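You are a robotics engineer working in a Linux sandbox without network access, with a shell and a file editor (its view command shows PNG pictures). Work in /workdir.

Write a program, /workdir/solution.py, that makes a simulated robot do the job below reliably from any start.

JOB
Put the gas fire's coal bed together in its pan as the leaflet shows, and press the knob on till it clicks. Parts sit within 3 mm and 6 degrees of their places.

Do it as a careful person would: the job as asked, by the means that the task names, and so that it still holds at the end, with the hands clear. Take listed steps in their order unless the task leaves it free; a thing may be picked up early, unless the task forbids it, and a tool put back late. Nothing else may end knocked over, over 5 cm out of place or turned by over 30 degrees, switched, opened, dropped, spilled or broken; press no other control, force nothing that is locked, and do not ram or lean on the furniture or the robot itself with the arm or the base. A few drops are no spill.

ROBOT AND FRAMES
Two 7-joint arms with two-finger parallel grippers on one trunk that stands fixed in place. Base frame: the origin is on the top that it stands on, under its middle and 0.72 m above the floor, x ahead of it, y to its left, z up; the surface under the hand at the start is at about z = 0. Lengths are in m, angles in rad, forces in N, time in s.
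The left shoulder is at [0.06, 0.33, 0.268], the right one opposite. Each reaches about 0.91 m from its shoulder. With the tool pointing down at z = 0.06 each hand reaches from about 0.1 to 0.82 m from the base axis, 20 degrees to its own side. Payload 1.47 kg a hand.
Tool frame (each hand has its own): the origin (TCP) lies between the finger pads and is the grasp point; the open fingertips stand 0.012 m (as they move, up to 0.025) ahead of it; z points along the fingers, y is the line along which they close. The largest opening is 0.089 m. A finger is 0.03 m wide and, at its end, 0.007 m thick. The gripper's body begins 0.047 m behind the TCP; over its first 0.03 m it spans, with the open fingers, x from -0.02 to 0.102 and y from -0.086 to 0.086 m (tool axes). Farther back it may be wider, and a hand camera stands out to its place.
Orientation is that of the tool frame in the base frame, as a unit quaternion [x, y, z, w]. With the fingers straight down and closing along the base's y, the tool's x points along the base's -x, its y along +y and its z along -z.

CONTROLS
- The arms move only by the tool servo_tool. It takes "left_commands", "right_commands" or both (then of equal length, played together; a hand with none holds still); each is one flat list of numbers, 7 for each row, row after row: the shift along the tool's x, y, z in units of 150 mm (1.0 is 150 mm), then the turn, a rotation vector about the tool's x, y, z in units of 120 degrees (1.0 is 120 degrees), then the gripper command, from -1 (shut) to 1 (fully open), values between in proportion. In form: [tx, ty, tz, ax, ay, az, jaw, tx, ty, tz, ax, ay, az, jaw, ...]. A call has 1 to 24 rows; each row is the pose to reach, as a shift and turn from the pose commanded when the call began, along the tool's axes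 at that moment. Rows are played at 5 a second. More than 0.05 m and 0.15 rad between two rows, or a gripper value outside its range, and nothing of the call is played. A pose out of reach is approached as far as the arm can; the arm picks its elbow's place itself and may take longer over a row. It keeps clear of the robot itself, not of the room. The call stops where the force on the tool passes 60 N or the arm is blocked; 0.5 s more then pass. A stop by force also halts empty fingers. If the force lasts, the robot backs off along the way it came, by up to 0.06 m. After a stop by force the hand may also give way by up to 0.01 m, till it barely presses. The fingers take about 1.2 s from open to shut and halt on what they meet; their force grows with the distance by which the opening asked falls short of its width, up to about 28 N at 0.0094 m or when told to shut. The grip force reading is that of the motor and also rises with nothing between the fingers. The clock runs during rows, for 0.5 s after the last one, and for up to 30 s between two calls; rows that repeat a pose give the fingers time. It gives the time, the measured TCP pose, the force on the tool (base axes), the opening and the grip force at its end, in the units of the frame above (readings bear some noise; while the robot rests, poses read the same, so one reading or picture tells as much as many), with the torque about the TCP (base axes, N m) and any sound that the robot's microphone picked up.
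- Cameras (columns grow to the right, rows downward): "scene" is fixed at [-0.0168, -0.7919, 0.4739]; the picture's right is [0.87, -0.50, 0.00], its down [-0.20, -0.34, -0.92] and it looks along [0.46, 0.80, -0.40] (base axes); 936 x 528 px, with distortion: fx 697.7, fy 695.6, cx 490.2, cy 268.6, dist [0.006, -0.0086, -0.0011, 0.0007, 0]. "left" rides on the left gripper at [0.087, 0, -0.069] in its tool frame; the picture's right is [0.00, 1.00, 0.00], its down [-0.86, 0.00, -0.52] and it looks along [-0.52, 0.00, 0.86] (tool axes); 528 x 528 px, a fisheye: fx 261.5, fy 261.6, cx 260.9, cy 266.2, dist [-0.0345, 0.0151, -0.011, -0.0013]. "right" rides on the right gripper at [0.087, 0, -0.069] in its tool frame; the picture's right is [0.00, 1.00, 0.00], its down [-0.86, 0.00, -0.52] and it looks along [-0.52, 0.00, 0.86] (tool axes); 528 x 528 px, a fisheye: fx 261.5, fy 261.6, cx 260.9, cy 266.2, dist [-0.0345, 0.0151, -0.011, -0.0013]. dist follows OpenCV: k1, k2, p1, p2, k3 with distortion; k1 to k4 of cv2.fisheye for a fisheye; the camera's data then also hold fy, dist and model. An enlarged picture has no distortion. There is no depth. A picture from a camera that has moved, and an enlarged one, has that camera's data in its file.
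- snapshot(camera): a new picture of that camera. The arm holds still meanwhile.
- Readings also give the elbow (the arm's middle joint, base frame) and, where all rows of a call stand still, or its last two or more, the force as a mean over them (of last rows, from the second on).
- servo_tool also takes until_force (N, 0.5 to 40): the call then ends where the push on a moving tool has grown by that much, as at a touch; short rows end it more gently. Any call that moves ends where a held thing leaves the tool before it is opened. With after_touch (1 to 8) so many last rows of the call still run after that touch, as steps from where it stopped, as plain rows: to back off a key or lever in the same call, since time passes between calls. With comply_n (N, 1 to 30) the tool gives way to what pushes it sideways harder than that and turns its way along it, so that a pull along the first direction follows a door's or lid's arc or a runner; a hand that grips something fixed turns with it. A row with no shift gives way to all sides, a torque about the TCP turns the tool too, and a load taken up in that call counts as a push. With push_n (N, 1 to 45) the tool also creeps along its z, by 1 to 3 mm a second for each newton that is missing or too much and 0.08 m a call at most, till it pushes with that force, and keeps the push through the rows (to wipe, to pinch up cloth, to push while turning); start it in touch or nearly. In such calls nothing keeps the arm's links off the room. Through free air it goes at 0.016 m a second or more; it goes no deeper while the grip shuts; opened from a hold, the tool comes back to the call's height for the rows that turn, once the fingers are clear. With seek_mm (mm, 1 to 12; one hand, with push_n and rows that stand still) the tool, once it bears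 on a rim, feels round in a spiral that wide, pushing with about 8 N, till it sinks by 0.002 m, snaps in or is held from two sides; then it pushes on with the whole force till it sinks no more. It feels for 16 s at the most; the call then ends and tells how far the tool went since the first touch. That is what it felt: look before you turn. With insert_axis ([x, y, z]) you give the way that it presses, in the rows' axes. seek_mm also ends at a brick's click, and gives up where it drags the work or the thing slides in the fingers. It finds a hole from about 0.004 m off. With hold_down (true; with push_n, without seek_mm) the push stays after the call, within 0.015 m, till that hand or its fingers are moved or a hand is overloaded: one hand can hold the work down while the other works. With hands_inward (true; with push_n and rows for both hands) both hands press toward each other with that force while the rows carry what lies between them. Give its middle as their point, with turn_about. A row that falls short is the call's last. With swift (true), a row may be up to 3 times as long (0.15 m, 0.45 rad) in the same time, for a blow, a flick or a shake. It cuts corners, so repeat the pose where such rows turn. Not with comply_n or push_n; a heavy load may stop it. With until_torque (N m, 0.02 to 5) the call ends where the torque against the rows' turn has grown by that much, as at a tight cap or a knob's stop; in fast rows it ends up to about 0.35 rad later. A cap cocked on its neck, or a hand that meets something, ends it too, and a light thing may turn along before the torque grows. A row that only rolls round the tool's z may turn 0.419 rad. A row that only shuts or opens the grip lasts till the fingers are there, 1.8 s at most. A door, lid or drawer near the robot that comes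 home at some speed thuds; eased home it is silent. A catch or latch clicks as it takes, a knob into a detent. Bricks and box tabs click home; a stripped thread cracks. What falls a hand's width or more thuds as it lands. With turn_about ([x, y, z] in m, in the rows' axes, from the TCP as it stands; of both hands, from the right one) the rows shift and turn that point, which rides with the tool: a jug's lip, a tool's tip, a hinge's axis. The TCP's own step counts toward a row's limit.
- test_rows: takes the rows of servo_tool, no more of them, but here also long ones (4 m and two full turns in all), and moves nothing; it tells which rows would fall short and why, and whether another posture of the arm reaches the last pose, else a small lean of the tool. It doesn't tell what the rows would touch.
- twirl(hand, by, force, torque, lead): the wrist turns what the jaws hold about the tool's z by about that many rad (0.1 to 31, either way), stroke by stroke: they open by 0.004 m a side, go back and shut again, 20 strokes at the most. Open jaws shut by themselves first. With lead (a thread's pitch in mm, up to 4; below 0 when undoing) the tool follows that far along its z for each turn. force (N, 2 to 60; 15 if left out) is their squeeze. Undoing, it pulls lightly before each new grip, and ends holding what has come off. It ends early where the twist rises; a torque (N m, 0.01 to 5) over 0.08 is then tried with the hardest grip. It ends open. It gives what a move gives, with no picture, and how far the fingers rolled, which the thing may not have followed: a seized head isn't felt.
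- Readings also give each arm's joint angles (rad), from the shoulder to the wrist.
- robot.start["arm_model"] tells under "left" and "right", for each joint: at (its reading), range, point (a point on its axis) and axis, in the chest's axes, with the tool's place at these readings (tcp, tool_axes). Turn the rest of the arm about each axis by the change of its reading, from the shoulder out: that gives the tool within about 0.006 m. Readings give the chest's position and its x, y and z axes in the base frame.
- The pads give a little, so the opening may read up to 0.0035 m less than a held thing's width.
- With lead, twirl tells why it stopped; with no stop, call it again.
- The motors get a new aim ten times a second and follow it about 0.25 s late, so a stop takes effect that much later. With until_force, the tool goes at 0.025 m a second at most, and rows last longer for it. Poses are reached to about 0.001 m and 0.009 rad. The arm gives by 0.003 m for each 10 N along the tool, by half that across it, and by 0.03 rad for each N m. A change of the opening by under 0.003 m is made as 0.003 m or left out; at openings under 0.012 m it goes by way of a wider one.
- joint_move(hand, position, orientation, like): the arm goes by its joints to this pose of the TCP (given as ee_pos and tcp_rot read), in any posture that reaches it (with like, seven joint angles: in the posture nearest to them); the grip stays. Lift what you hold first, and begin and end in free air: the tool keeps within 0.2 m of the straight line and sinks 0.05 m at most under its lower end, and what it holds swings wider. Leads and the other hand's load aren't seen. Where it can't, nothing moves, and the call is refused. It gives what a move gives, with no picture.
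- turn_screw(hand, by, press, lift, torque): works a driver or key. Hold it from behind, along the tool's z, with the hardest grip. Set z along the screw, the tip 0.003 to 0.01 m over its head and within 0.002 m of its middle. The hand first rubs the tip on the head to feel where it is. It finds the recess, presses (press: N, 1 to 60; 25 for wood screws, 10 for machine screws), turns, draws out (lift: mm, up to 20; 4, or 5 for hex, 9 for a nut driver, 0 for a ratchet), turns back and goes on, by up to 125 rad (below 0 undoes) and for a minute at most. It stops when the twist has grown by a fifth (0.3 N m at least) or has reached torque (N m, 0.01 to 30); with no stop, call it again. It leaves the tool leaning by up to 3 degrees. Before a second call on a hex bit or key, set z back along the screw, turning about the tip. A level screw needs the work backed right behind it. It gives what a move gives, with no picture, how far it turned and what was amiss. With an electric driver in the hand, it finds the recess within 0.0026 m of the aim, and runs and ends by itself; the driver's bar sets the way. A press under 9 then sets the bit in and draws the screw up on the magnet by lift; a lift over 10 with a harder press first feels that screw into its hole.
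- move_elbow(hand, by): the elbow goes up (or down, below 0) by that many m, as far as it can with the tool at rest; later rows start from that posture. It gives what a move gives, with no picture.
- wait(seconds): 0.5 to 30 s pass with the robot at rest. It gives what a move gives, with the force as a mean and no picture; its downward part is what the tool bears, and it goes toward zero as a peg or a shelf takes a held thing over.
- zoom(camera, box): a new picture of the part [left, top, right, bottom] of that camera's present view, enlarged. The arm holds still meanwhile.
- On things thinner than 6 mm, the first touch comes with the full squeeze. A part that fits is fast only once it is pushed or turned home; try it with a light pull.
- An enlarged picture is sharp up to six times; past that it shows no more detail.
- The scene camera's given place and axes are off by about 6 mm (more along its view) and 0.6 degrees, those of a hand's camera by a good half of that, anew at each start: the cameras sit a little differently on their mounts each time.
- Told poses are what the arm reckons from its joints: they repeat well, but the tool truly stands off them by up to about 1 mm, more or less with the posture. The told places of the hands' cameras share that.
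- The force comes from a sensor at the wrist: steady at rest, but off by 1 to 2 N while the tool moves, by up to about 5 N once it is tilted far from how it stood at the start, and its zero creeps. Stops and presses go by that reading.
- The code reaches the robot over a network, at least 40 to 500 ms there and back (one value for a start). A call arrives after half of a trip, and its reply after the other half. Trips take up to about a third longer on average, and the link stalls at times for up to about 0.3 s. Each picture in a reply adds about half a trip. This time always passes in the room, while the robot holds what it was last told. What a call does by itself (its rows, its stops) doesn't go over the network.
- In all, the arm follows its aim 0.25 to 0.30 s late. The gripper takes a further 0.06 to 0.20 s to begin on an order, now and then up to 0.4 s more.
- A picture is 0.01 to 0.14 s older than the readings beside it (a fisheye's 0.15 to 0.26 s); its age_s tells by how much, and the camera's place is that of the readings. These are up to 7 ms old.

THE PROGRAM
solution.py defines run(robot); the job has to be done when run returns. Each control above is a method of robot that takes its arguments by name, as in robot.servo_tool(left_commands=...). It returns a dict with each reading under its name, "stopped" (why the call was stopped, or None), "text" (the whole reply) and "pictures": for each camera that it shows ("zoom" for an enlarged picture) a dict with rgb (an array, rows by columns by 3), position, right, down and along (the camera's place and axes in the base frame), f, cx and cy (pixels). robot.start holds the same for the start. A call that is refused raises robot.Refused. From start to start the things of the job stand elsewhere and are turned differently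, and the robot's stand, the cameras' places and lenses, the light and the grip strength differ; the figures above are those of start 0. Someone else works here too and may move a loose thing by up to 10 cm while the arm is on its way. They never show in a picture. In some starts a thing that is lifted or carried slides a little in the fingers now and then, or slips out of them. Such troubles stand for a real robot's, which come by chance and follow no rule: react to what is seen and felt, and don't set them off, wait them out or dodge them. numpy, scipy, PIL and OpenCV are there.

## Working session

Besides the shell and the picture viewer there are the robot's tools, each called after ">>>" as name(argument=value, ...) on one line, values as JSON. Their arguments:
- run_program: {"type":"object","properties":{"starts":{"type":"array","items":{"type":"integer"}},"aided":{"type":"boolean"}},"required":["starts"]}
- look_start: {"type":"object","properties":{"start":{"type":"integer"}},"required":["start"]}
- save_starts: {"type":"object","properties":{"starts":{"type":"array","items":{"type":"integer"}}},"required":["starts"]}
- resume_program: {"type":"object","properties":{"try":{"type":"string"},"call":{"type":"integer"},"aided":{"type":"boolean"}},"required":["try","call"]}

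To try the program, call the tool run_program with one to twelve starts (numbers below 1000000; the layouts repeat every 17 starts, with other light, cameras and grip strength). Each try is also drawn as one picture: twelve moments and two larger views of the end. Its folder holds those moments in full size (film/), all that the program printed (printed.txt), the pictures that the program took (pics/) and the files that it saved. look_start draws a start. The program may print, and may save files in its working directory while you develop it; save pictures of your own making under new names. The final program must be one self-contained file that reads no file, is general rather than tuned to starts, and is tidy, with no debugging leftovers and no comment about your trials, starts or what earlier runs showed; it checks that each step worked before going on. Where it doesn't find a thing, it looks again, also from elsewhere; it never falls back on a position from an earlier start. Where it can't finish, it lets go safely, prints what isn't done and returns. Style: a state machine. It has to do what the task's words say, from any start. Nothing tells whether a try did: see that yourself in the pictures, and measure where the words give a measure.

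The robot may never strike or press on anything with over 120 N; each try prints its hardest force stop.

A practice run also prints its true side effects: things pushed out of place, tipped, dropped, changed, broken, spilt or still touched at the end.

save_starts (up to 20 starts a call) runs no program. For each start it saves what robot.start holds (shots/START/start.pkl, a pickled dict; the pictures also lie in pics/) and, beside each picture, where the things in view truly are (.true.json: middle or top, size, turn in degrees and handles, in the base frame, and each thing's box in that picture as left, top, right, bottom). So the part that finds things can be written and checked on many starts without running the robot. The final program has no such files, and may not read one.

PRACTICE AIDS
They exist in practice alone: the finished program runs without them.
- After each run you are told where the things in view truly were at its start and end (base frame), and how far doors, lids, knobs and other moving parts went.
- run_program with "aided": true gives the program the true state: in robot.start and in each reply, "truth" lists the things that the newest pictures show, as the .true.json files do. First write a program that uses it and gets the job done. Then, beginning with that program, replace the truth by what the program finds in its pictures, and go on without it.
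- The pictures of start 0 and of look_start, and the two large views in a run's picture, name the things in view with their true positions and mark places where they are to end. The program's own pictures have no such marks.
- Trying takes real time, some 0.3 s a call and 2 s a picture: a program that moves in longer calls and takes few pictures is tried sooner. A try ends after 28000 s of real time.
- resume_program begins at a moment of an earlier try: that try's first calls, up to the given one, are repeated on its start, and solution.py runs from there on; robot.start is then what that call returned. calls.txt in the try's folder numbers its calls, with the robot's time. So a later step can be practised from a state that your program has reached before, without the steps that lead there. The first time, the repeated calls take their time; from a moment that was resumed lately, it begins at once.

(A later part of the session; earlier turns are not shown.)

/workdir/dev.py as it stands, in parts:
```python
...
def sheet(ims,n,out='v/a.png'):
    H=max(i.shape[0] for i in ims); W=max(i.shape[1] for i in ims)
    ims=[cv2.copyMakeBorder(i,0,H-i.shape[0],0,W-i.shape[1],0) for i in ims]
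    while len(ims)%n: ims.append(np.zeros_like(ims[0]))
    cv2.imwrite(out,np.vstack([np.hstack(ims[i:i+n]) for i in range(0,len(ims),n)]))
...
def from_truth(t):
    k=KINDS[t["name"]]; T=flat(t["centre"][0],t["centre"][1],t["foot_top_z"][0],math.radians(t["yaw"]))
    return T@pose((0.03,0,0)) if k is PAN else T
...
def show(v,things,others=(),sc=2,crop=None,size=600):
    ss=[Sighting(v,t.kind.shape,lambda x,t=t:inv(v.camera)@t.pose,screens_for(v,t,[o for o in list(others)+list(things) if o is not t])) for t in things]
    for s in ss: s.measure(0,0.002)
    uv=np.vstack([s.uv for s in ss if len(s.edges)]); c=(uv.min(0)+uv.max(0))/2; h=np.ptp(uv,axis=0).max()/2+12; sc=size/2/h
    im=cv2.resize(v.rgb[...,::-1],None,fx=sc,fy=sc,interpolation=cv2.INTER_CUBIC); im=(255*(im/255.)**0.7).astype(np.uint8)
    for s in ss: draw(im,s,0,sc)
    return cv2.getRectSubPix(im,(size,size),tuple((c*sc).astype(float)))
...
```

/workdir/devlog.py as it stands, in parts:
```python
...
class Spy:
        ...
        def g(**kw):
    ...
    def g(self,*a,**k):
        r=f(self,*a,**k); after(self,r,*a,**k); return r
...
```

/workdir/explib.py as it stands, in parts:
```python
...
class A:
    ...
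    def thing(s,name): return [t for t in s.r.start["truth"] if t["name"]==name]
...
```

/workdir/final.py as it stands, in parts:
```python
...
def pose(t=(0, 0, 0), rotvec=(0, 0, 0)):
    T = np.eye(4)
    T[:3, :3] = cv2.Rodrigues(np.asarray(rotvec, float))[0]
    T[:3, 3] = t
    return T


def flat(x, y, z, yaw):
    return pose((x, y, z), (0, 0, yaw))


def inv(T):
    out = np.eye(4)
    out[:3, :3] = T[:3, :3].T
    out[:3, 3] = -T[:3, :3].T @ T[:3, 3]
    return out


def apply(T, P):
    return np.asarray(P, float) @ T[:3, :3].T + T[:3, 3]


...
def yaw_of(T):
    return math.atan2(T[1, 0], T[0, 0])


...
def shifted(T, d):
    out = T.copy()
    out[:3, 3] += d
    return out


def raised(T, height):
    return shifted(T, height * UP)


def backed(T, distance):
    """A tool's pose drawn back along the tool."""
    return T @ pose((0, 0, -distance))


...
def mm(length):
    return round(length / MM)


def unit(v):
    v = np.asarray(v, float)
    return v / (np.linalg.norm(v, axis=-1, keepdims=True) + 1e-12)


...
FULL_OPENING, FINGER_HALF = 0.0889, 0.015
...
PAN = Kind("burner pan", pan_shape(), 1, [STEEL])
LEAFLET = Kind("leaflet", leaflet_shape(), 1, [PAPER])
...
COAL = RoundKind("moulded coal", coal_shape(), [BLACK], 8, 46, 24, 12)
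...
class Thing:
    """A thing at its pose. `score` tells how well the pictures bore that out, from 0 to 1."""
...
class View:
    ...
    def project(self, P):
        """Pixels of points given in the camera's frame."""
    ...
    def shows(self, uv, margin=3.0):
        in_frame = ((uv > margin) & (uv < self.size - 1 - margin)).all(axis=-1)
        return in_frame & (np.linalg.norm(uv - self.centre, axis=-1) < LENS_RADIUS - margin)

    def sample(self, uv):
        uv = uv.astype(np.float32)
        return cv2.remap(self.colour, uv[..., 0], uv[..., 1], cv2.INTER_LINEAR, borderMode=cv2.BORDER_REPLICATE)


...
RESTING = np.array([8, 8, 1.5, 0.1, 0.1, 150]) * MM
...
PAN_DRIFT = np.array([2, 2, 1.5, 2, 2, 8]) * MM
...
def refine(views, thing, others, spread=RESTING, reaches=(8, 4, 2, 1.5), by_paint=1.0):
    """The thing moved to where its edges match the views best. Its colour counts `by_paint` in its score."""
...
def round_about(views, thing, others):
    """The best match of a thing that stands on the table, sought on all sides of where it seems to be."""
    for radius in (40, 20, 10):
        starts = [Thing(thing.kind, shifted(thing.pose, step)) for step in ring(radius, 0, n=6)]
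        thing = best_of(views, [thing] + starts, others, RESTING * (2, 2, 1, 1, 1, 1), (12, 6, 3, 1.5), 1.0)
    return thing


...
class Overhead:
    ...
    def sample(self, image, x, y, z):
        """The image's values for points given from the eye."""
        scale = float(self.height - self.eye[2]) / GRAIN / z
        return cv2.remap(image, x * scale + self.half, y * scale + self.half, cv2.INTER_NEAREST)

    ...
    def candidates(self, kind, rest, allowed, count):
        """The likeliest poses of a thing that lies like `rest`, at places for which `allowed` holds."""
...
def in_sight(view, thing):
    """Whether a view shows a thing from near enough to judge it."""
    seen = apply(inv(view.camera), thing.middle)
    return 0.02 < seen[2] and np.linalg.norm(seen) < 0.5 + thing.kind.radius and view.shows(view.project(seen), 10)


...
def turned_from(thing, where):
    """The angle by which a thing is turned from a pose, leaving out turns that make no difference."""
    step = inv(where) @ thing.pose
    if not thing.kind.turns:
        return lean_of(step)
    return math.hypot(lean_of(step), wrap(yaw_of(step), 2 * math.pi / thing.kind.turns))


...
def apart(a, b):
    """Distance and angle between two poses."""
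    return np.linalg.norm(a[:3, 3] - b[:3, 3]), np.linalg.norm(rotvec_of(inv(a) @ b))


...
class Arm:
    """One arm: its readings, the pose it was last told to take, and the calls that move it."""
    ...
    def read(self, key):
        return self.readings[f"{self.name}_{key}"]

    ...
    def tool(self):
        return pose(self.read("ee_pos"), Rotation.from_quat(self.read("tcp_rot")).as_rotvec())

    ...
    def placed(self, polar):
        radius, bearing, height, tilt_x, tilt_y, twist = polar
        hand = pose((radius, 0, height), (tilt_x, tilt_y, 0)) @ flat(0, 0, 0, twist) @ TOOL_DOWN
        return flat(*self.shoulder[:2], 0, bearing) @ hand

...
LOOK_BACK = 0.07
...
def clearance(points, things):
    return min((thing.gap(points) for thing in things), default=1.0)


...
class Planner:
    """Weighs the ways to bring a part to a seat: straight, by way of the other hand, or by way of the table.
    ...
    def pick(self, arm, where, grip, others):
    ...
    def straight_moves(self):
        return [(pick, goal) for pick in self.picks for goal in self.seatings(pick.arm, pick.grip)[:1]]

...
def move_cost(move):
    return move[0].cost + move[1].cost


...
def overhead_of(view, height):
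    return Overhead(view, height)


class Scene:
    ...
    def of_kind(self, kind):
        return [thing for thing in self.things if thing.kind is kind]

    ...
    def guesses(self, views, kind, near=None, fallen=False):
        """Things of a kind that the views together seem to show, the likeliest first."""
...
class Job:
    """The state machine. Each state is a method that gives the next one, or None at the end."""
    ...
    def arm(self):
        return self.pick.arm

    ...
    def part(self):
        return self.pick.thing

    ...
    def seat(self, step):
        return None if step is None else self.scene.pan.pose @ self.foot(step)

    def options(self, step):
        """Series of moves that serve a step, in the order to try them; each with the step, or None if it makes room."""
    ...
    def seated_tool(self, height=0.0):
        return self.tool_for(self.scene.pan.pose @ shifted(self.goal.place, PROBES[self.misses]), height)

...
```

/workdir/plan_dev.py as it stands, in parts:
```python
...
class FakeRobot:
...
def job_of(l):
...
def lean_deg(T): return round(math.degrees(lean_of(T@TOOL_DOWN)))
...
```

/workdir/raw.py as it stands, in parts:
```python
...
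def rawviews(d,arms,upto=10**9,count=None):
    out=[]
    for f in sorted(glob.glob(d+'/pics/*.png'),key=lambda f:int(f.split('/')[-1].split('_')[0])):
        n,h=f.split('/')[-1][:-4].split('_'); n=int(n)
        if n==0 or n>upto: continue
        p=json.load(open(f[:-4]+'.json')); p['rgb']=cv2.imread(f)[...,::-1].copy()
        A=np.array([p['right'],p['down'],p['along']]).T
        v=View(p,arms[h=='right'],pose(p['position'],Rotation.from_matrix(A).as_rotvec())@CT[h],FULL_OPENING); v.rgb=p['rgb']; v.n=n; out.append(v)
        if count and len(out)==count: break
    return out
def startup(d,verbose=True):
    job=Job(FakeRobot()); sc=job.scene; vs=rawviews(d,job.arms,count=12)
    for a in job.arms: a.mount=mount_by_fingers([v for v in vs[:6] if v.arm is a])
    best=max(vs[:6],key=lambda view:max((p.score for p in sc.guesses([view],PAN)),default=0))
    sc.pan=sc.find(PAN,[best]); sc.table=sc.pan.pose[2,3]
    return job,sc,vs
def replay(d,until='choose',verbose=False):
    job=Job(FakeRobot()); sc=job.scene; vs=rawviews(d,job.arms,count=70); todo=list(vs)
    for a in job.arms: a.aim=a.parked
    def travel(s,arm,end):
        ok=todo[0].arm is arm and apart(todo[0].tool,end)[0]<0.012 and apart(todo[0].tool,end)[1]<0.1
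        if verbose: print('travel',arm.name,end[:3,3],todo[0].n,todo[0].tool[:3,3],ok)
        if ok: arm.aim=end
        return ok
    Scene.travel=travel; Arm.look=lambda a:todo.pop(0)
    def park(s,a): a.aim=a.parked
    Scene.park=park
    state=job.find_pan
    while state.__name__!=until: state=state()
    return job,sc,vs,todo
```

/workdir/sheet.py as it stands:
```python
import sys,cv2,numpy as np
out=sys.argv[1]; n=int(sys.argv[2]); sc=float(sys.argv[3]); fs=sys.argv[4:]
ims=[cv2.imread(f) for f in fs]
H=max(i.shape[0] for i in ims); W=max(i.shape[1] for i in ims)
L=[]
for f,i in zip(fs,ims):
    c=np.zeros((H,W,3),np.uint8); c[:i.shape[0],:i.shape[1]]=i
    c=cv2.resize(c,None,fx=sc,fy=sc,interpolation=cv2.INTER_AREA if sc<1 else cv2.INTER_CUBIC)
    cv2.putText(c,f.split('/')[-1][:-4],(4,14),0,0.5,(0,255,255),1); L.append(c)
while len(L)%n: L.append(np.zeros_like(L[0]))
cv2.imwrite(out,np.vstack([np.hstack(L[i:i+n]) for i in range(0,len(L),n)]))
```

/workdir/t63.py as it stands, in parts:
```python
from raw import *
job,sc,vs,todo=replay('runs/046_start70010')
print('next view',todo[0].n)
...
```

```bash
cd /workdir && cat >> raw.py <<'EOF'
def go_on(job,todo,upto):
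    sc=job.scene
    Arm.tool=property(lambda a:a.aim)
    for a in job.arms: a.w=FULL_OPENING
    Arm.opening=property(lambda a:a.w)
    def look(a):
        v=todo.pop(0); a.aim=v.tool
        if a.order: a.w=a.order
        v.opening=a.w; return v
    def move(a,T,*x,**k): a.aim=T; return True
    def grip(a,o): a.order=min(o,FULL_OPENING); a.w=a.order or job.pick.grip.width-0.002
    Arm.look,Arm.move,Arm.grip=look,move,grip
    def insert(j): j.arm.aim=j.seated_tool(); return j.release
    Job.insert=insert
    feas=Job.feasible
    def feasible(j):
        d,a=apart(backed(j.part.pose@j.pick.grip.tool,LOOK_BACK),todo[0].tool)
        return d<0.012 and a<0.1 and todo[0].arm is j.arm and feas(j)
    Job.feasible=feasible
    state=job.choose
    while state and todo and todo[0].n<upto:
        name=state.__name__; state=state()
        print(name,job.step,job.pick and job.part.kind.name,todo[0].n,job.goal and (job.goal.way,round(job.goal.cost,1)),job.pick and (round(job.part.score,2),job.part.pose[:3,3]),flush=True)
EOF
sed -i 's/count=70); todo/count=100); todo/' raw.py
cat > t64.py <<'EOF'
from raw import *
job,sc,vs,todo=replay('runs/046_start70010')
try: go_on(job,todo,490)
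finally:
    for t in sc.things+sc.beyond: print(t.kind.name,round(t.score,2),t.pose[:3,3],round(math.degrees(yaw_of(t.pose))),t in sc.seated)
    pickle.dump(dict(st={},things=[(t.kind.name,t.pose,t in sc.seated,False) for t in sc.things],table=sc.table,ground=sc.ground,on_table=sc.on_table,beyond=[(b.kind.name,b.pose) for b in sc.beyond],mounts={a.name:a.mount for a in job.arms}),open('s70010.pkl','wb'))
EOF
time python t64.py | cut -c1-170
```

```text
choose None burner plaque 245 ('table', np.float64(47.2)) (np.float64(0.81), array([ 0.334,  0.486, -0.005]))
The burner plaque is not seen where it was; looking for it.
seek None burner plaque 245 ('table', np.float64(47.2)) (np.float64(0.81), array([ 0.334,  0.486, -0.005]))
finish None burner plaque 245 ('table', np.float64(47.2)) (np.float64(0.81), array([ 0.334,  0.486, -0.005]))
Not finished: the burner plaque was not found again. Not in place: burner plaque, coal support, side cheek, side cheek, brass fret, moulded coal, moulded coal, moulded co
report None burner plaque 245 ('table', np.float64(47.2)) (np.float64(0.81), array([ 0.334,  0.486, -0.005]))
burner pan 0.81 [ 0.435  0.188 -0.005] -99 False
leaflet 0.47 [ 0.738  0.122 -0.007] 2 False
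coal support 0.84 [ 0.449  0.572 -0.005] -23 False
fret stand 0.72 [ 0.37  -0.114 -0.005] -99 False
cheek rack 0.65 [ 0.173 -0.1   -0.005] -85 False
side cheek 0.72 [ 0.171 -0.07   0.003] -85 False
side cheek 0.74 [ 0.177 -0.13   0.003] -85 False
brass fret 0.65 [ 0.369 -0.114  0.003] -99 False
moulded coal 0.73 [ 0.454 -0.083 -0.005] -8 False
moulded coal 0.71 [ 0.595 -0.108 -0.005] 44 False
moulded coal 0.69 [ 0.459 -0.019 -0.005] -100 False
valve knob 0.7 [ 0.264  0.323 -0.005] -73 False
things beside the table 0.0 [ 0.     0.796 -0.005] 82 False
things beside the table 0.0 [ 0.    -0.412 -0.005] -100 False
wall 0.0 [ 0.756  0.    -0.005] -9 False
real	2m0.041s
user	2m48.107s
sys	0m1.303s
```

```bash
cd /workdir && python - <<'EOF'
from raw import *
job=Job(FakeRobot())
for v in rawviews('runs/046_start70010',job.arms,upto=415)[15:]:
    T=v.tool; print(v.n,v.arm.name,(T[:3,3]*1000).round(),'head %.0f'%np.degrees(np.arctan2(T[1,0],T[0,0])),lean_deg(T),end=' | ')
EOF
python sheet.py v/a.png 4 0.7 runs/046_start70010/pics/{412_left,438_right,441_right,451_right,474_left,478_left,487_left,493_left}.png
```

```text
106 left [336. 415. 182.] head 90 0 | 111 left [275. 520. 182.] head -30 1 | 116 left [451. 500. 195.] head 90 1 | 120 left [391. 607. 198.] head -30 0 | 126 left [ 299. -114.  188.] head -0 0 | 131 left [405. -53. 188.] head -120 0 | 136 left [112. -66. 159.] head -30 0 | 140 left [208. -39. 160.] head -120 0 | 145 left [109. -35. 195.] head -30 0 | 149 left [205.  -9. 195.] head -120 0 | 154 left [156. -70. 194.] head -180 0 | 158 left [ 198. -118.  183.] head -60 17 | 162 left [219. -42. 183.] head 30 17 | 167 left [114. -94. 194.] head -30 0 | 171 left [211. -69. 193.] head -120 0 | 192 left [ 161. -130.  194.] head 180 0 | 214 left [ 204. -178.  183.] head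 -60 17 | 219 left [ 225. -102.  184.] head 30 17 | 223 left [ 300. -114.  236.] head -0 0 | 228 left [404. -53. 236.] head -120 0 | 232 left [ 307. -151.  224.] head -150 17 | 236 left [ 377. -127.  237.] head -60 0 | 241 left [405. -51. 224.] head 60 17 | 245 left [425. -39. 127.] head 30 17 | 251 left [459.  20. 127.] head -90 17 | 258 left [335. 486. 104.] head -12 0 | 262 left [334. 487.  33.] head -12 0 | 266 left [334. 487.  58.] head -12 0 | 272 left [418. 192.  91.] head -98 0 | 275 left [418. 192.  75.] head -99 0 | 284 left [384. 252. 162.] head -60 0 | 292 left [402. 592. 121.] head 157 20 | 296 left [424. 583.  54.] head 156 20 | 300 left [424. 583.  80.] head 157 20 | 306 left [480. 210. 113.] head 82 20 | 309 left [482. 208.  99.] head 81 20 | 318 left [477. 111. 237.] head 90 0 | 324 left [200. -67. 165.] head 5 0 | 328 left [201. -68.  96.] head 5 0 | 332 left [201. -68. 127.] head 5 0 | 336 left [501. 300. 149.] head -9 0 | 339 left [502. 301. 136.] head -9 4 | 349 left [408. 272. 175.] head 30 0 | 355 left [ 166. -130.  160.] head 5 15 | 359 left [ 184. -129.   92.] head 5 15 | 363 left [ 184. -129.  123.] head 5 15 | 368 left [437.  65. 144.] head -9 15 | 371 left [441.  64. 129.] head -9 15 | 380 left [373.  31. 175.] head 30 0 | 386 left [ 364. -149.  139.] head -99 12 | 391 left [ 367. -135.   70.] head -99 12 | 395 left [ 368. -135.  100.] head -99 12 | 399 left [367. 177. 121.] head -99 10 | 402 left [368. 177. 108.] head -99 11 | 412 left [336. 260. 198.] head -60 0 | 
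```

View /workdir/v/a.png

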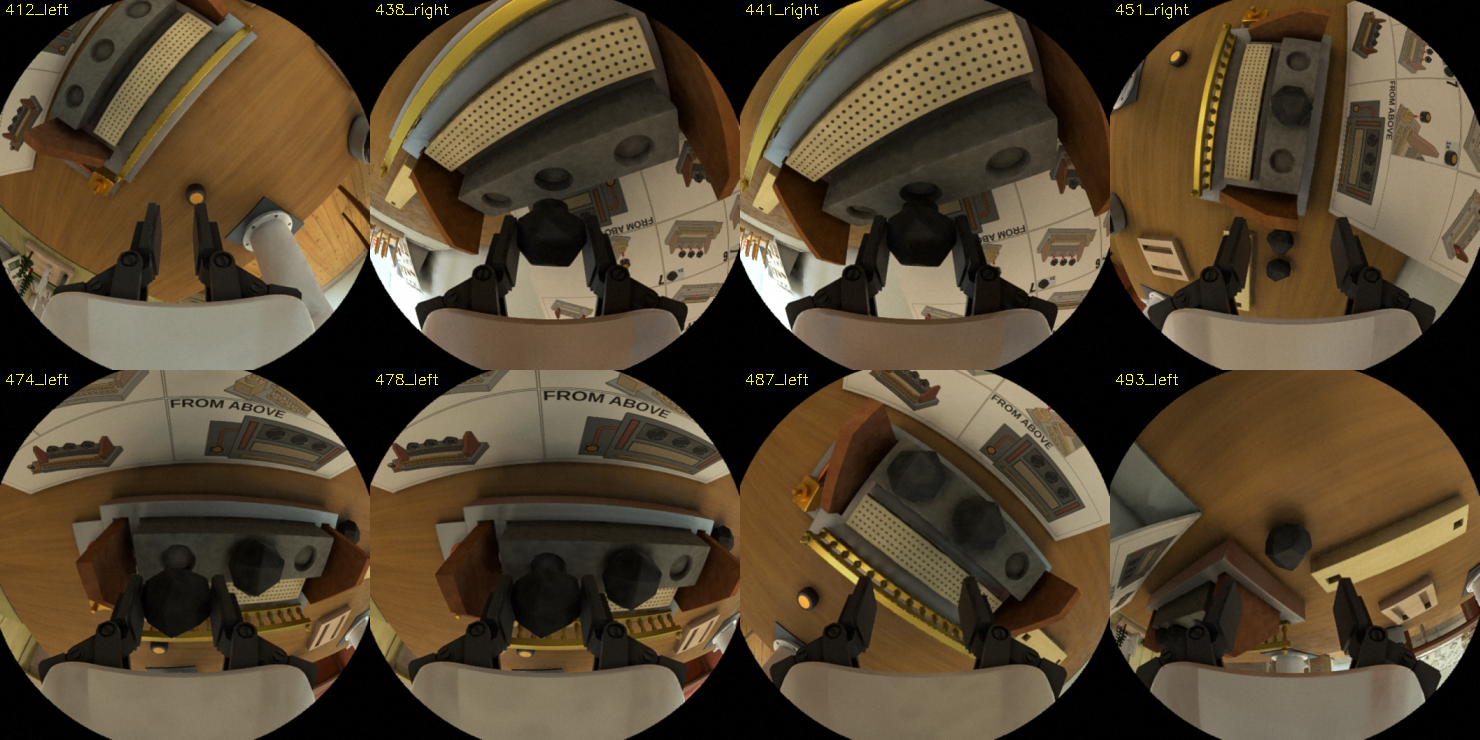

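```bash
cd /workdir && cat > t64.py <<'EOF'
from raw import *
job,sc,vs,todo=replay('runs/046_start70010')
while todo[0].n<258: todo.pop(0)
ch=Job.choose
def choose(j):
    step=j.placed.index(None); lf=sc.of_kind(LEAFLET)[0]; P=lf.pose; out=[]
    for dx in (0,-0.02,-0.04,-0.06,-0.08):
        lf.pose=shifted(P,(dx,0,0))
        m=next((m for series,_ in j.options(step) for m in series),None)
        d,a=apart(backed(m[0].thing.pose@m[0].grip.tool,LOOK_BACK),todo[0].tool)
        out.append((dx,m[1].way,round(float(move_cost(m)),1),bool(d<0.012 and a<0.1)))
    lf.pose=P; print('   ',step,out)
    pickle.dump(dict(st={},things=[(t.kind.name,t.pose,t in sc.seated,False) for t in sc.things],table=sc.table,ground=sc.ground,on_table=sc.on_table,beyond=[(b.kind.name,b.pose) for b in sc.beyond],mounts={a.name:a.mount for a in job.arms}),open('s70010_%d.pkl'%step,'wb'))
    return ch(j)
Job.choose=choose
go_on(job,todo,510)
EOF
time python t64.py | grep -v "^approach\|^grasp\|^lift\|^align\|^insert\|^release" | sed 's/np.float64//g' | cut -c1-200
```

```text
    0 [(0, 'seat', 4.8, True), (-0.02, 'seat', 4.8, True), (-0.04, 'seat', 4.8, True), (-0.06, 'seat', 6.5, False), (-0.08, 'seat', 6.5, False)]
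choose 0 burner plaque 258 ('seat', (4.8)) ((0.81), array([ 0.334,  0.486, -0.005]))
carry 0 burner plaque 272 ('seat', (5.5)) ((0.96), array([0.334, 0.486, 0.021]))
check 0 burner plaque 292 ('seat', (5.5)) ((0.95), array([0.417, 0.191, 0.019]))
    1 [(0, 'seat', 4.6, False), (-0.02, 'seat', 4.8, False), (-0.04, 'seat', 9.0, False), (-0.06, 'seat', 9.1, True), (-0.08, 'seat', 9.1, True)]
choose 1 coal support 292 ('seat', (2.4)) ((0.84), array([ 0.449,  0.572, -0.005]))
carry 1 coal support 306 ('seat', (2.8)) ((0.85), array([0.45 , 0.571, 0.02 ]))
check 1 coal support 318 ('seat', (2.8)) ((0.85), array([0.478, 0.181, 0.019]))
    2 [(0, 'seat', 3.6, False), (-0.02, 'seat', 3.6, False), (-0.04, 'seat', 3.6, False), (-0.06, 'seat', 3.6, False), (-0.08, 'seat', 3.6, False)]
choose None side cheek 318 ('table', (42.9)) ((0.74), array([ 0.177, -0.13 ,  0.003]))
The side cheek is not seen where it was; looking for it.
seek None side cheek 318 ('table', (42.9)) ((0.74), array([ 0.177, -0.13 ,  0.003]))
finish None side cheek 318 ('table', (42.9)) ((0.74), array([ 0.177, -0.13 ,  0.003]))
Not finished: the side cheek was not found again. Not in place: side cheek, side cheek, brass fret, moulded coal, moulded coal, moulded coal, valve knob. The knob has not clicked on.
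report None side cheek 318 ('table', (42.9)) ((0.74), array([ 0.177, -0.13 ,  0.003]))
real	2m42.863s
user	3m28.865s
sys	0m1.364s
```

```bash
cd /workdir && cat > t65.py <<'EOF'
from raw import *
L=pickle.load(open('runs/047_start70010/log.pkl','rb'))
l=[l for l in L if l['tag']=='approach moulded coal'][-1]
P=[T for n,T,_,_ in pickle.load(open('s70010_1.pkl','rb'))['things'] if n=='leaflet'][0]
for dx in (0,-0.03,-0.04,-0.045,-0.05,-0.055,-0.06):
    j,s,cur=job_of(l); s.of_kind(LEAFLET)[0].pose=shifted(P,(dx,0,0)); cur.pose=flat(0.429,0.53,s.table,-0.5)
    arm=j.arms[0]; arm.aim=arm.parked; j.arms[1].aim=j.arms[1].parked
    ms=sorted(Planner(s,cur,j.seat(7)).straight_moves(),key=move_cost)
    print(dx,len(ms),[(m[0].arm.name,round(move_cost(m),1)) for m in ms[:3]],'coal gap',clearance(Thing(COAL,j.seat(7)).surface,s.of_kind(LEAFLET)))
EOF
time python t65.py| sed 's/np.float64//g'
```

```text
0 121 [('left', (6.1)), ('left', (6.5)), ('left', (6.9))] coal gap 0.03768509035121251
-0.03 100 [('left', (6.9)), ('left', (9.0)), ('left', (9.1))] coal gap 0.02154690242642137
-0.04 17 [('left', (9.0)), ('left', (21.0)), ('left', (21.1))] coal gap 0.017136849044651514
-0.045 17 [('left', (12.1)), ('left', (24.1)), ('left', (24.1))] coal gap 0.012139468567855416
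-0.05 0 [] coal gap 0.007142088091059318
-0.055 0 [] coal gap 0.0021447076142633303
-0.06 0 [] coal gap -0.002852672862532657
real	0m7.281s
user	0m7.521s
sys	0m0.054s
```

```bash
cd /workdir && cat > t66.py <<'EOF'
# cache per start: pan, mounts, reference leaflet
from raw import *
import os,time
ds={}
for d in sorted(glob.glob('runs/*_start*')):
    fs=glob.glob(d+'/pics/*.png')
    if len(fs)>18 and 'resume' not in d: ds[d.split('start')[1]]=d
ds['70010b']='runs/046_start70010'
os.makedirs('lf',exist_ok=True)
for k,d in list(ds.items())[int(sys.argv[1])::2]:
    try:
        job,sc,vs=startup(d)
        assert [v.arm.name for v in vs[:6]]==['left']*3+['right']*3 and all(abs(v.tool[2,3]-0.34)<0.01 for v in vs[:6])
    except Exception as e: print(k,'skip',repr(e)[:40],flush=True); continue
    st=[Thing(LEAFLET,sc.pan.pose@flat(x,y,0,a)) for x in(-0.12,-0.06,0,0.06) for y in(0.21,0.24,0.27) for a in(-0.1,0.1)]
    sh=[v for v in vs[:6] if in_sight(v,st[8])]
    top=sorted((refine(sh,s,[sc.pan],RESTING*(3,3,1,1,1,1),(25,12,6,3)) for s in st),key=lambda t:-t.score)[:2]
    ref=max((round_about(sh,t,[sc.pan]) for t in top),key=lambda t:t.score)
    gs=sc.guesses(vs[:6],LEAFLET); g=gs[0] if gs else None
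    rel=inv(sc.pan.pose)@ref.pose
    print(k,len(sh),'ref %.2f'%ref.score,(rel[:2,3]*1000).round(),round(math.degrees(yaw_of(rel))),'found',g and ('%.2f'%g.score,mm(np.linalg.norm(g.middle-ref.middle)),round(math.degrees(turned_from(g,ref.pose)))),flush=True)
    pickle.dump(dict(d=d,pan=sc.pan.pose,mounts=[a.mount for a in job.arms],ref=ref.pose,score=ref.score),open('lf/%s.pkl'%k,'wb'))
EOF
export OMP_NUM_THREADS=1 OPENBLAS_NUM_THREADS=1; (python t66.py 0 > lf0.txt 2>&1 & python t66.py 1 > lf1.txt 2>&1; wait); wc -l lf?.txt
```

```text
Still running in the background as job /tmp/bash_jobs.1000/598db61b4af6 (pid 10849).
```

```bash
cd /workdir && cat lf0.txt lf1.txt | grep -c found; grep skip lf?.txt | head; cat lf0.txt lf1.txt | grep found | python -c "
import sys,re
R=[]
for l in sys.stdin:
    m=re.search(r\"ref (\S+).*found \('(\S+)', (\d+), (\d+)\",l)
    if not m or int(m[3])>10 or int(m[4])>2 or float(m[1])<0.56 or float(m[2])<0.52: print(l.strip())
    if m: R.append(float(m[1]))
import numpy as np; print(np.percentile(R,[0,5,25,50,100]))
"
```

```text
108
lf0.txt:150 skip AssertionError()
lf0.txt:152 skip AssertionError()
lf0.txt:177 skip AttributeError("'NoneType' object has no
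lf1.txt:147 skip AssertionError()
lf1.txt:178 skip AttributeError("'NoneType' object has no
120 2 ref 0.66 [ 51. 276.] -4 found ('0.51', 6, 0)
133 2 ref 0.51 [  0. 216.] -9 found ('0.51', 0, 0)
139 2 ref 0.69 [-70. 266.] 8 found ('0.81', 13, 0)
141 2 ref 0.51 [-66. 245.] -4 found ('0.57', 27, 1)
143 2 ref 0.67 [-37. 257.] 7 found ('0.72', 15, 0)
165 2 ref 0.41 [-88. 228.] 13 found ('0.69', 14, 0)
156 2 ref 0.56 [-72. 258.] 8 found ('0.63', 15, 0)
158 2 ref 0.45 [-58. 222.] -5 found ('0.45', 0, 0)
168 2 ref 0.52 [-85. 262.] -3 found ('0.58', 2, 1)
173 2 ref 0.59 [-70. 266.] 8 found ('0.76', 14, 1)
185 2 ref 0.42 [-90. 258.] -4 found ('0.66', 5, 1)
189 2 ref 0.35 [ 81. 207.] -8 found ('0.68', 119, 0)
1002 2 ref 0.34 [  9. 251.] 7 found ('0.74', 110, 0)
192 2 ref 0.50 [-45. 235.] -4 found ('0.50', 0, 0)
194 2 ref 0.51 [-44. 249.] 7 found ('0.51', 0, 0)
196 3 ref 0.77 [ 35. 226.] -13 found ('0.79', 148, 180)
2006 2 ref 0.42 [-15. 243.] 10 found ('0.78', 111, 0)
2998 2 ref 0.53 [-52. 266.] 5 found ('0.53', 0, 0)
3000 2 ref 0.73 [ 71. 216.] -4 found ('0.44', 16, 3)
50003 2 ref 0.50 [-52. 268.] 3 found ('0.50', 0, 0)
70010b 1 ref 0.84 [-67. 219.] 2 found ('0.34', 89, 129)
118 2 ref 0.48 [-106.  237.] 8 found ('0.48', 0, 0)
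131 2 ref 0.44 [-82. 228.] 14 found ('0.44', 0, 0)
136 2 ref 0.35 [-134.  222.] 10 found ('0.35', 20, 2)
138 2 ref 0.46 [-41. 228.] -7 found ('0.64', 11, 0)
149 2 ref 0.37 [-84. 235.] -3 found ('0.72', 11, 1)
155 2 ref 0.41 [-43. 224.] -8 found ('0.71', 11, 0)
167 2 ref 0.48 [ -1. 216.] -7 found ('0.48', 14, 145)
170 2 ref 0.49 [-132.  227.] 10 found ('0.68', 12, 0)
172 2 ref 0.51 [-42. 231.] -7 found ('0.58', 12, 1)
186 2 ref 0.45 [-105.  237.] 8 found ('0.63', 9, 1)
1003 2 ref 0.50 [-127.  222.] 11 found ('0.58', 9, 1)
1005 2 ref 0.43 [-39. 221.] -7 found ('0.70', 10, 1)
193 2 ref 0.54 [-50. 270.] 3 found ('0.53', 1, 0)
2007 2 ref 0.55 [ 53. 275.] -3 found ('0.78', 2, 0)
2999 2 ref 0.48 [-33. 258.] 7 found ('0.48', 0, 0)
50004 2 ref 0.58 [-35. 259.] 7 found ('0.69', 14, 0)
70006 2 ref 0.46 [-132.  227.] 11 found ('0.42', 225, 97)
70010 1 ref 0.83 [-67. 219.] 2 found ('0.43', 17, 1)
[0.34   0.4135 0.5375 0.64   0.91  ]
```

```bash
cd /workdir && cat > t67.py <<'EOF'
from raw import *
rel={}
for f in sorted(glob.glob('runs/*_start*/log.pkl')):
    k=f.split('start')[1].split('/')[0]
    if not k.isdigit(): continue
    T={}
    for l in pickle.load(open(f,'rb'))[:12]:
        for t in l['truth']:
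            if t['name'] in('burner pan','gas fire leaflet'): T.setdefault(t['name'],from_truth(t))
    if len(T)==2: r=inv(T['burner pan'])@T['gas fire leaflet']; rel.setdefault(int(k)%17,[]).append([*r[:2,3],yaw_of(r)])
for k in sorted(rel): a=np.array(rel[k])*(1000,1000,57.3); print(k,len(a),np.median(a,0).round(),np.ptp(a,axis=0).round())
pickle.dump({k:np.median(v,0) for k,v in rel.items()},open('leafrel.pkl','wb'))
EOF
python t67.py
cat > t68.py <<'EOF'
from raw import *
import time
REL=pickle.load(open('leafrel.pkl','rb'))
def load(k):
    c=pickle.load(open('lf/%s.pkl'%k,'rb')); job=Job(FakeRobot()); sc=job.scene; vs=rawviews(c['d'],job.arms,count=6)
    for a,m in zip(job.arms,c['mounts']): a.mount=m
    sc.pan=Thing(PAN,c['pan']); sc.things=[sc.pan]; sc.table=c['pan'][2,3]
    x,y,a=REL[int(k.strip('b'))%17]
    return job,sc,vs,Thing(LEAFLET,flat(*c['pan'][:3,3],yaw_of(c['pan']))@flat(x,y,0,a))
def off(g,ref): return mm(np.linalg.norm(g.middle-ref.middle)),round(math.degrees(turned_from(g,ref.pose)))
if __name__=='__main__':
  for k in '70010b 70006 167 196 136 3000 131 158'.split():
    job,sc,vs,ref=load(k); out=[]
    for v in vs:
        cs=overhead_of(v,sc.table+0.2).candidates(LEAFLET,raised(LEAFLET.lies[0],sc.table),sc.within_reach,60)
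        fc=[c for c in cs if c.pose[:3,1]@unit(c.pose[:3,3])>0.5]
        ok=lambda c:off(c,ref)[0]<45 and off(c,ref)[1]<6
        out.append((next((i for i,c in enumerate(cs) if ok(c)),'-'),next((i for i,c in enumerate(fc) if ok(c)),'-'),'%.2f'%refine([v],ref,[sc.pan]).score,int(in_sight(v,ref))))
    print(k,out,'all %.2f'%refine(vs,ref,[sc.pan]).score,'%.2f'%refine(vs,ref,[sc.pan],by_paint=0).score,flush=True)
EOF
time python t68.py
```

```text
0 9 [-124.  224.    9.] [0. 0. 0.]
1 10 [ 51. 276.  -4.] [0. 1. 0.]
2 7 [-36. 224.  -8.] [0. 0. 0.]
3 7 [-70. 259.   8.] [0. 0. 0.]
4 6 [-69. 217.   1.] [0. 0. 0.]
5 8 [-59. 222.  -5.] [0. 0. 0.]
6 6 [-50. 269.   4.] [0. 0. 0.]
7 8 [-41. 250.   7.] [0. 0. 0.]
8 7 [ 74. 212.  -3.] [0. 0. 1.]
9 6 [ 35. 227. -13.] [0. 0. 0.]
10 7 [-47. 231.  -4.] [0. 0. 0.]
11 6 [ -3. 238.  -8.] [0. 0. 0.]
12 9 [-80. 231.  13.] [0. 0. 0.]
13 10 [-81. 234.  -4.] [0. 0. 0.]
14 7 [ -1. 219.  -7.] [0. 0. 0.]
15 7 [-86. 260.  -3.] [0. 0. 0.]
16 7 [-102.  237.    7.] [0. 0. 0.]
70010b [('-', '-', '0.00', 0), (4, 0, '0.81', 1), ('-', '-', '0.84', 1), ('-', '-', '0.00', 0), ('-', '-', '0.00', 0), ('-', '-', '0.86', 0)] all 0.40 0.40
70006 [('-', '-', '0.18', 0), (0, 0, '0.59', 1), (0, 0, '0.86', 1), ('-', '-', '0.00', 0), ('-', '-', '0.00', 0), ('-', '-', '0.79', 0)] all 0.73 0.73
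167 [('-', '-', '0.00', 0), ('-', '-', '0.50', 0), (0, 0, '0.63', 1), ('-', '-', '0.00', 0), ('-', '-', '0.30', 0), (2, 2, '0.67', 1)] all 0.50 0.50
196 [('-', '-', '0.98', 0), (0, 0, '0.71', 1), (0, 0, '0.85', 1), ('-', '-', '0.00', 0), ('-', '-', '0.00', 0), ('-', '-', '0.87', 0)] all 0.67 0.67
136 [('-', '-', '0.17', 0), (0, 0, '0.57', 1), (0, 0, '0.61', 1), ('-', '-', '0.00', 0), ('-', '-', '0.00', 0), ('-', '-', '0.82', 0)] all 0.57 0.57
3000 [('-', '-', '0.00', 0), ('-', '-', '0.67', 0), (0, 0, '0.36', 1), ('-', '-', '0.00', 0), ('-', '-', '0.41', 0), (1, 0, '0.75', 1)] all 0.25 0.25
131 [('-', '-', '0.35', 0), (0, 0, '0.41', 1), (0, 0, '0.69', 1), ('-', '-', '0.00', 0), ('-', '-', '0.00', 0), ('-', '-', '0.95', 0)] all 0.43 0.46
158 [('-', '-', '0.00', 0), ('-', '-', '0.00', 0), (10, 0, '0.83', 1), ('-', '-', '0.00', 0), ('-', '-', '0.91', 0), (1, 0, '0.83', 1)] all 0.53 0.53
real	0m22.723s
user	0m35.531s
sys	0m0.755s
```

```bash
cd /workdir && cat > t69.py <<'EOF'
from t68 import *
def leaflets(sc,views,facing=True):
    others=[sc.pan]+sc.robot_parts
    seeds=[]
    for v in views:
        cs=overhead_of(v,sc.table+0.2).candidates(LEAFLET,raised(LEAFLET.lies[0],sc.table),lambda p:np.linalg.norm(p-sc.pan.middle,axis=1)<0.5,12)
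        if facing: cs=[c for c in cs if c.pose[:3,1]@unit(c.middle-sc.pan.middle)>0.5]
        seeds+=[refine([v],c,others) for c in cs[:4]]
    seeds+=[refine(views,s,others,RESTING*(2,2,1,1,1,1),(12,6,3,1.5)) for s in seeds]
    for s in seeds:
        s.each=[refine([v],s,others,PAN_DRIFT,(4,2,1.5)).score for v in views]
        s.score=np.mean(sorted(s.each)[-3:])
    return sorted(seeds,key=lambda s:-s.score)
ks=sorted(f[3:-4] for f in glob.glob('lf/*.pkl'))
for k in ks[int(sys.argv[1])::2]:
    job,sc,vs,ref=load(k); t0=time.process_time(); gs=leaflets(sc,vs)
    ok=lambda c:off(c,ref)[0]<22 and off(c,ref)[1]<4
    bad=next((g for g in gs if not ok(g)),None)
    print(k,len(gs),gs and off(gs[0],ref),'good %.2f'%max([g.score for g in gs if ok(g)],default=0),'bad %.2f'%(bad.score if bad else 0),bad and off(bad,ref),'%.0fs'%(time.process_time()-t0),flush=True)
EOF
export OMP_NUM_THREADS=1 OPENBLAS_NUM_THREADS=1; (python t69.py 0 > lf0.txt 2>&1 & python t69.py 1 > lf1.txt 2>&1; wait); cat > lfsum.py <<'EOF'
import re,numpy as np
R=[]
for l in open('lf0.txt').readlines()+open('lf1.txt').readlines():
    m=re.search(r"\((\d+), (\d+)\) good (\S+) bad (\S+)",l)
    if not m or int(m[1])>8 or int(m[2])>1 or float(m[3])<0.6 or float(m[4])>float(m[3])-0.15: print(l.strip())
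    if m: R.append([float(x) for x in m.groups()])
print(len(R),np.percentile(R,[0,5,50,95,100],axis=0).T)
EOF
python lfsum.py; tail -2 lf0.txt
```

```text
191 10 (18, 0) good 0.48 bad 0.31 (9, 4) 2s
193 28 (11, 0) good 0.68 bad 0.45 (23, 1) 4s
157 10 (15, 3) good 0.39 bad 0.25 (21, 11) 2s
174 14 (21, 2) good 0.48 bad 0.29 (26, 1) 2s
3000 28 (4, 2) good 0.72 bad 0.31 (39, 1) 4s
108 [[ 0.      1.      2.      6.     21.    ]
 [ 0.      0.      0.      1.      3.    ]
 [ 0.39    0.647   0.815   0.9165  0.95  ]
 [ 0.07    0.25    0.34    0.4365  0.54  ]]
70010 14 (3, 1) good 0.82 bad 0.27 (26, 9) 3s
70011 16 (4, 0) good 0.78 bad 0.07 (495, 93) 3s
```

```bash
cd /workdir && cat > t70.py <<'EOF'
exec(open('t69.py').read().split('ks=sorted')[0])
ims=[]
for k in ('157','174','191'):
    job,sc,vs,ref=load(k); gs=leaflets(sc,vs)
    print(k,[(round(g.score,2),off(g,ref)) for g in gs],'ref',[round(refine([v],ref,[sc.pan],PAN_DRIFT,(4,2,1.5)).score,2) for v in vs],[round(refine([v],ref,[sc.pan],PAN_DRIFT,(4,2,1.5),0).score,2) for v in vs])
    for v in vs[1:3]:
        uv=v.project(apply(inv(v.camera)@ref.pose,LEAFLET.inner)); print('   ',np.median(v.sample(uv[None,v.shows(uv)])[0],axis=0))
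    for v in (vs[1],vs[2],vs[5]): ims.append(show(v,[gs[0]],[sc.pan],size=400))
sheet(ims,3)
C=[]
for k in sorted(f[3:-4] for f in glob.glob('lf/*.pkl')):
    job,sc,vs,ref=load(k)
    for v in vs:
        if in_sight(v,ref):
            uv=v.project(apply(inv(v.camera)@ref.pose,LEAFLET.inner)); C.append(np.median(v.sample(uv[None,v.shows(uv)])[0],axis=0))
print(np.percentile(C,[1,5,25,50,75,95,99],axis=0))
EOF
python t70.py | sed 's/np.float64//g'
```

```text
157 [((0.39), (15, 3)), ((0.25), (21, 11)), ((0.23), (27, 12)), ((0.22), (16, 6)), ((0.21), (22, 10)), ((0.21), (21, 9)), ((0.06), (625, 124)), ((0.05), (632, 126)), ((0.05), (634, 118)), ((0.05), (629, 119))] ref [(0.0), (0.77), (0.64), (0.0), (0.0), (0.78)] [(0.66), (0.83), (0.64), (0.0), (0.0), (0.91)]
    [-0.442  0.053  0.004]
    [-0.579  0.04   0.011]
174 [((0.48), (21, 2)), ((0.37), (19, 3)), ((0.36), (13, 1)), ((0.29), (26, 1)), ((0.23), (12, 4)), ((0.22), (15, 2)), ((0.07), (623, 126)), ((0.06), (630, 119)), ((0.06), (622, 127)), ((0.06), (657, 129)), ((0.06), (635, 115)), ((0.06), (608, 123)), ((0.05), (656, 129)), ((0.05), (604, 122))] ref [(0.0), (0.95), (0.89), (0.0), (0.0), (0.95)] [(0.66), (0.95), (0.89), (0.0), (0.0), (0.95)]
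    [-0.253  0.053  0.013]
    [-0.102  0.032  0.02 ]
191 [((0.48), (18, 0)), ((0.47), (15, 1)), ((0.47), (15, 1)), ((0.31), (9, 4)), ((0.07), (622, 125)), ((0.07), (673, 132)), ((0.06), (625, 124)), ((0.06), (627, 124)), ((0.05), (623, 127)), ((0.04), (663, 132))] ref [(0.0), (0.88), (0.78), (0.0), (0.0), (0.75)] [(0.24), (0.88), (0.78), (0.0), (0.0), (0.75)]
    [-0.284  0.056  0.02 ]
    [-0.312  0.052  0.03 ]
[[-0.441 -0.019 -0.014]
 [-0.37  -0.006 -0.005]
 [-0.21   0.025  0.007]
 [-0.101  0.053  0.014]
 [ 0.004  0.085  0.022]
 [ 0.134  0.141  0.033]
 [ 0.195  0.165  0.038]]
```

View /workdir/v/a.png

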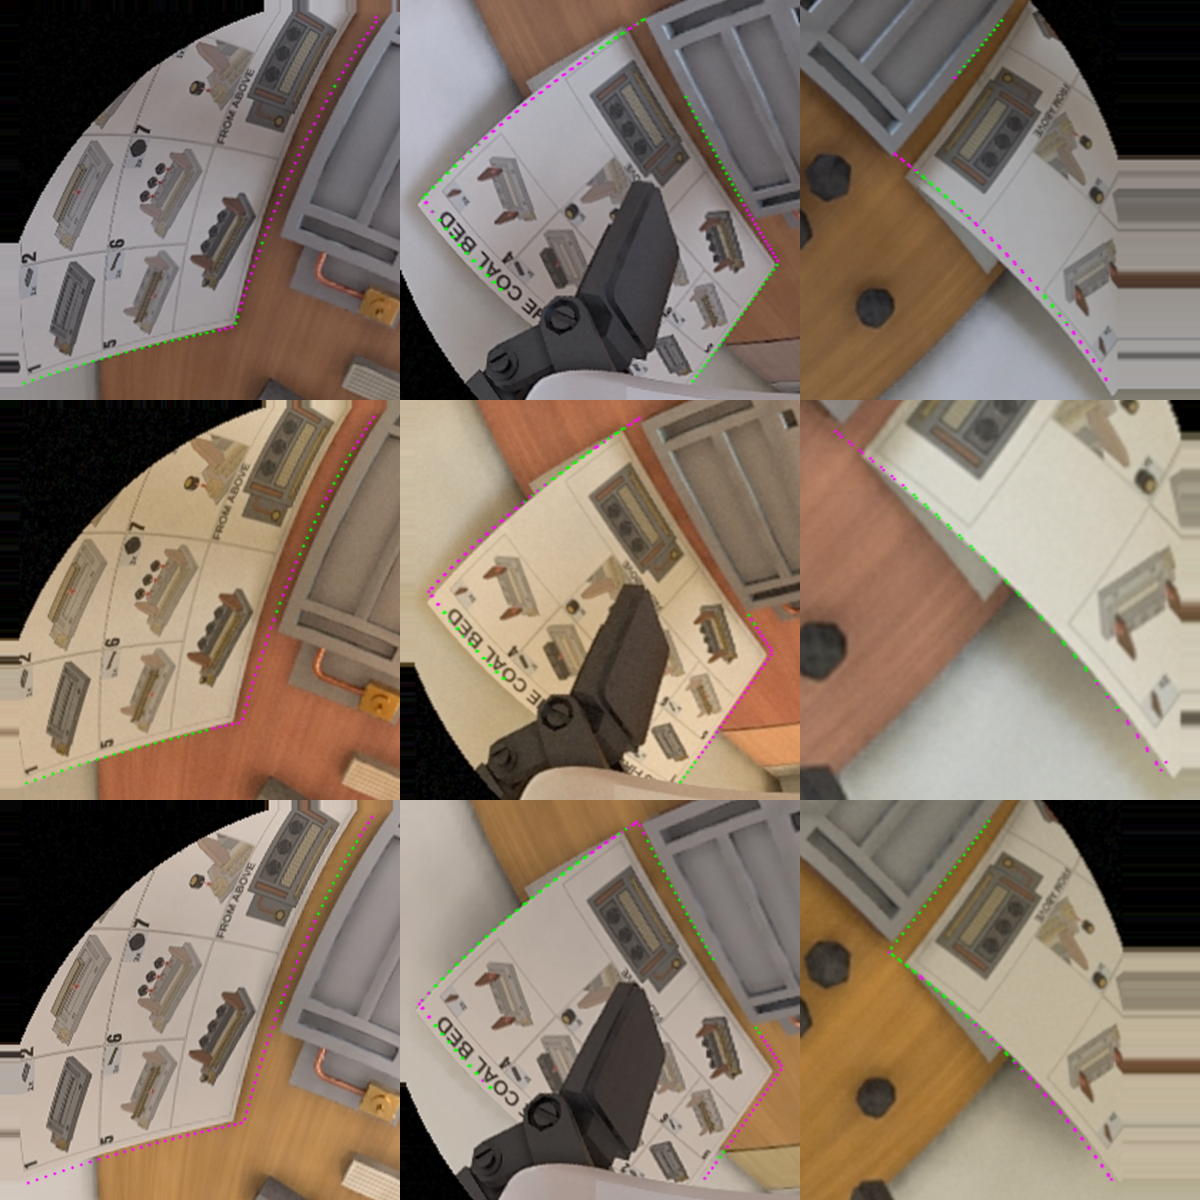

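```bash
cd /workdir && python - <<'EOF'
from raw import *
job=Job(FakeRobot())
for d,a in(('runs/046_start70012',-52),('runs/046_start70001',-22)):
  for v in rawviews(d,job.arms)[a:-9]:
    T=v.tool; print(v.n,v.arm.name[0],(T[:3,3]*1000).round(1),'h%.0f'%np.degrees(np.arctan2(T[1,0],T[0,0])),lean_deg(T),end=' | ')
  print()
EOF
grep -A12 "^lift valve" runs/047_start70001/dev.txt | cut -c1-150
```

```text
400 r [ 536.7 -180.9   29.2] h85 0 | 404 r [ 536.6 -180.9   51.1] h85 0 | 408 r [410.3  53.4 127.9] h97 0 | 412 r [411.9  49.7 113.6] h99 6 | 415 r [412.3  50.  112.2] h96 8 | 418 r [411.2  51.  112.6] h96 3 | 427 r [470.6  18.6 159.2] h150 0 | 438 l [ 454.8 -177.3   99.2] h2 0 | 442 l [ 454.8 -177.    27.9] h2 0 | 446 l [ 454.8 -176.5   50.5] h2 0 | 450 l [416.4 119.7 127.2] h-81 2 | 453 l [416.8 119.2 110.9] h-84 1 | 463 l [355.3 152.8 157.2] h-30 0 | 472 r [ 465.  -274.7   98.4] h68 0 | 476 r [ 463.5 -274.7   28.1] h68 0 | 480 r [ 462.7 -275.1   51.3] h68 0 | 486 r [398.   -5.8 127.5] h-51 14 | 489 r [400.5  -5.  113. ] h-52 12 | 492 r [401.8  -7.3 111.1] h-54 2 | 495 r [399.4  -5.2 112. ] h-53 14 | 501 r [401.6  -6.1 114. ] h-53 3 | 504 r [399.5  -4.3 112.8] h-52 13 | 507 r [400.1  -5.6 112.8] h-52 10 | 513 r [399.5  -4.2 112.8] h-52 11 | 516 r [400.5  -5.9 111.5] h-53 2 | 519 r [398.   -4.4 112.4] h-52 15 | 523 r [401.1  -6.7 112.2] h-53 3 | 529 r [397.5  -4.3 113.1] h-54 13 | 532 r [400.7  -4.  113. ] h-52 14 | 535 r [403.7  -6.5 112.9] h-53 4 | 538 r [401.3  -4.8 112.4] h-52 14 | 544 r [402.6  -7.6 110.7] h-52 3 | 547 r [402.1  -5.7 112.5] h-54 8 | 550 r [398.9  -7.  111.9] h-52 11 | 553 r [400.   -6.5 111.5] h-53 12 | 563 r [334.1 -10.3 157. ] h-0 0 | 568 r [134.4 162.   91.7] h75 0 | 572 r [135.4 161.7  22.6] h75 0 | 576 r [135.9 162.1  51.6] h75 0 | 580 r [342.4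 239.7 104. ] h39 0 | 583 r [342.7 239.5  90.3] h39 0 | 592 r [342.1 169.8 182.6] h90 0 | 604 r [406.4  27.7 221.4] h120 0 | 
440 l [363.  181.8 105.3] h-98 1 | 450 l [328.3 241.8 153.4] h-60 0 | 456 l [123.6 452.9  81.9] h66 35 | 460 l [106.9 418.2  24.2] h65 35 | 464 l [115.2 436.6  52.5] h65 35 | 468 l [325.5 436.9 107.2] h17 41 | 471 l [323.1 436.8  92.5] h22 43 | 474 l [324.3 437.7  92.1] h21 36 | 477 l [324.6 436.4  91.2] h26 41 | 484 l [329.  437.9  91.2] h20 37 | 487 l [323.  436.3  91.2] h21 34 | 496 l [279.1 371.6 119.4] h60 0 | 508 l [276.3 244.1 218.3] h30 0 | 
lift valve knob call 520 t 854 cpu 211
    held 0.75 slid [-4.  -0.4  4.4] [ 1.1  1.9 -0.1] err [-2.9 -5.1 -2.4] tilt 2/0 dyaw -34
carry valve knob call 523 t 857 cpu 211
    GOAL seat 0.5 yaw 180 tilt 0
align valve knob call 525 t 861 cpu 211
    held 0.79 slid [-4.2 -0.4  5.4] [ 0.9  1.7 -0.3] err [-6.  -1.3 -3.1] tilt 0/2 dyaw -34
    pan True 0.78 err [ 0.7 -0.6 -1.7] tilt 0/0 dyaw 0
    held 0.75 slid [-1.6  0.2  2.5] [-0.5  1.8  0.1] err [-2.2 -2.1 -2.9] tilt 2/2 dyaw -33
    pan True 0.66 err [ 0.1 -0.8 -1.7] tilt 0/0 dyaw 0
    held 0.73 slid [-1.3  0.4  2.6] [-0.7  1.4 -2.3] err [-3.  -1.2 -2.2] tilt 1/2 dyaw -31
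    pan True 0.63 err [-0.1 -0.7 -1.7] tilt 0/0 dyaw -0
    held 0.70 slid [-0.5  0.1  1.7] [-0.8  1.8  0.4] err [-1.  -1.2 -2.3] tilt 2/2 dyaw -33
    pan True 0.65 err [ 0.2 -0.7 -1.6] tilt 0/0 dyaw -0
```

```bash
cd /workdir && python sheet.py v/a.png 3 0.9 runs/046_start70012/pics/{476,480,489,492,553,563}_right.png
```

```text
(no output)
```

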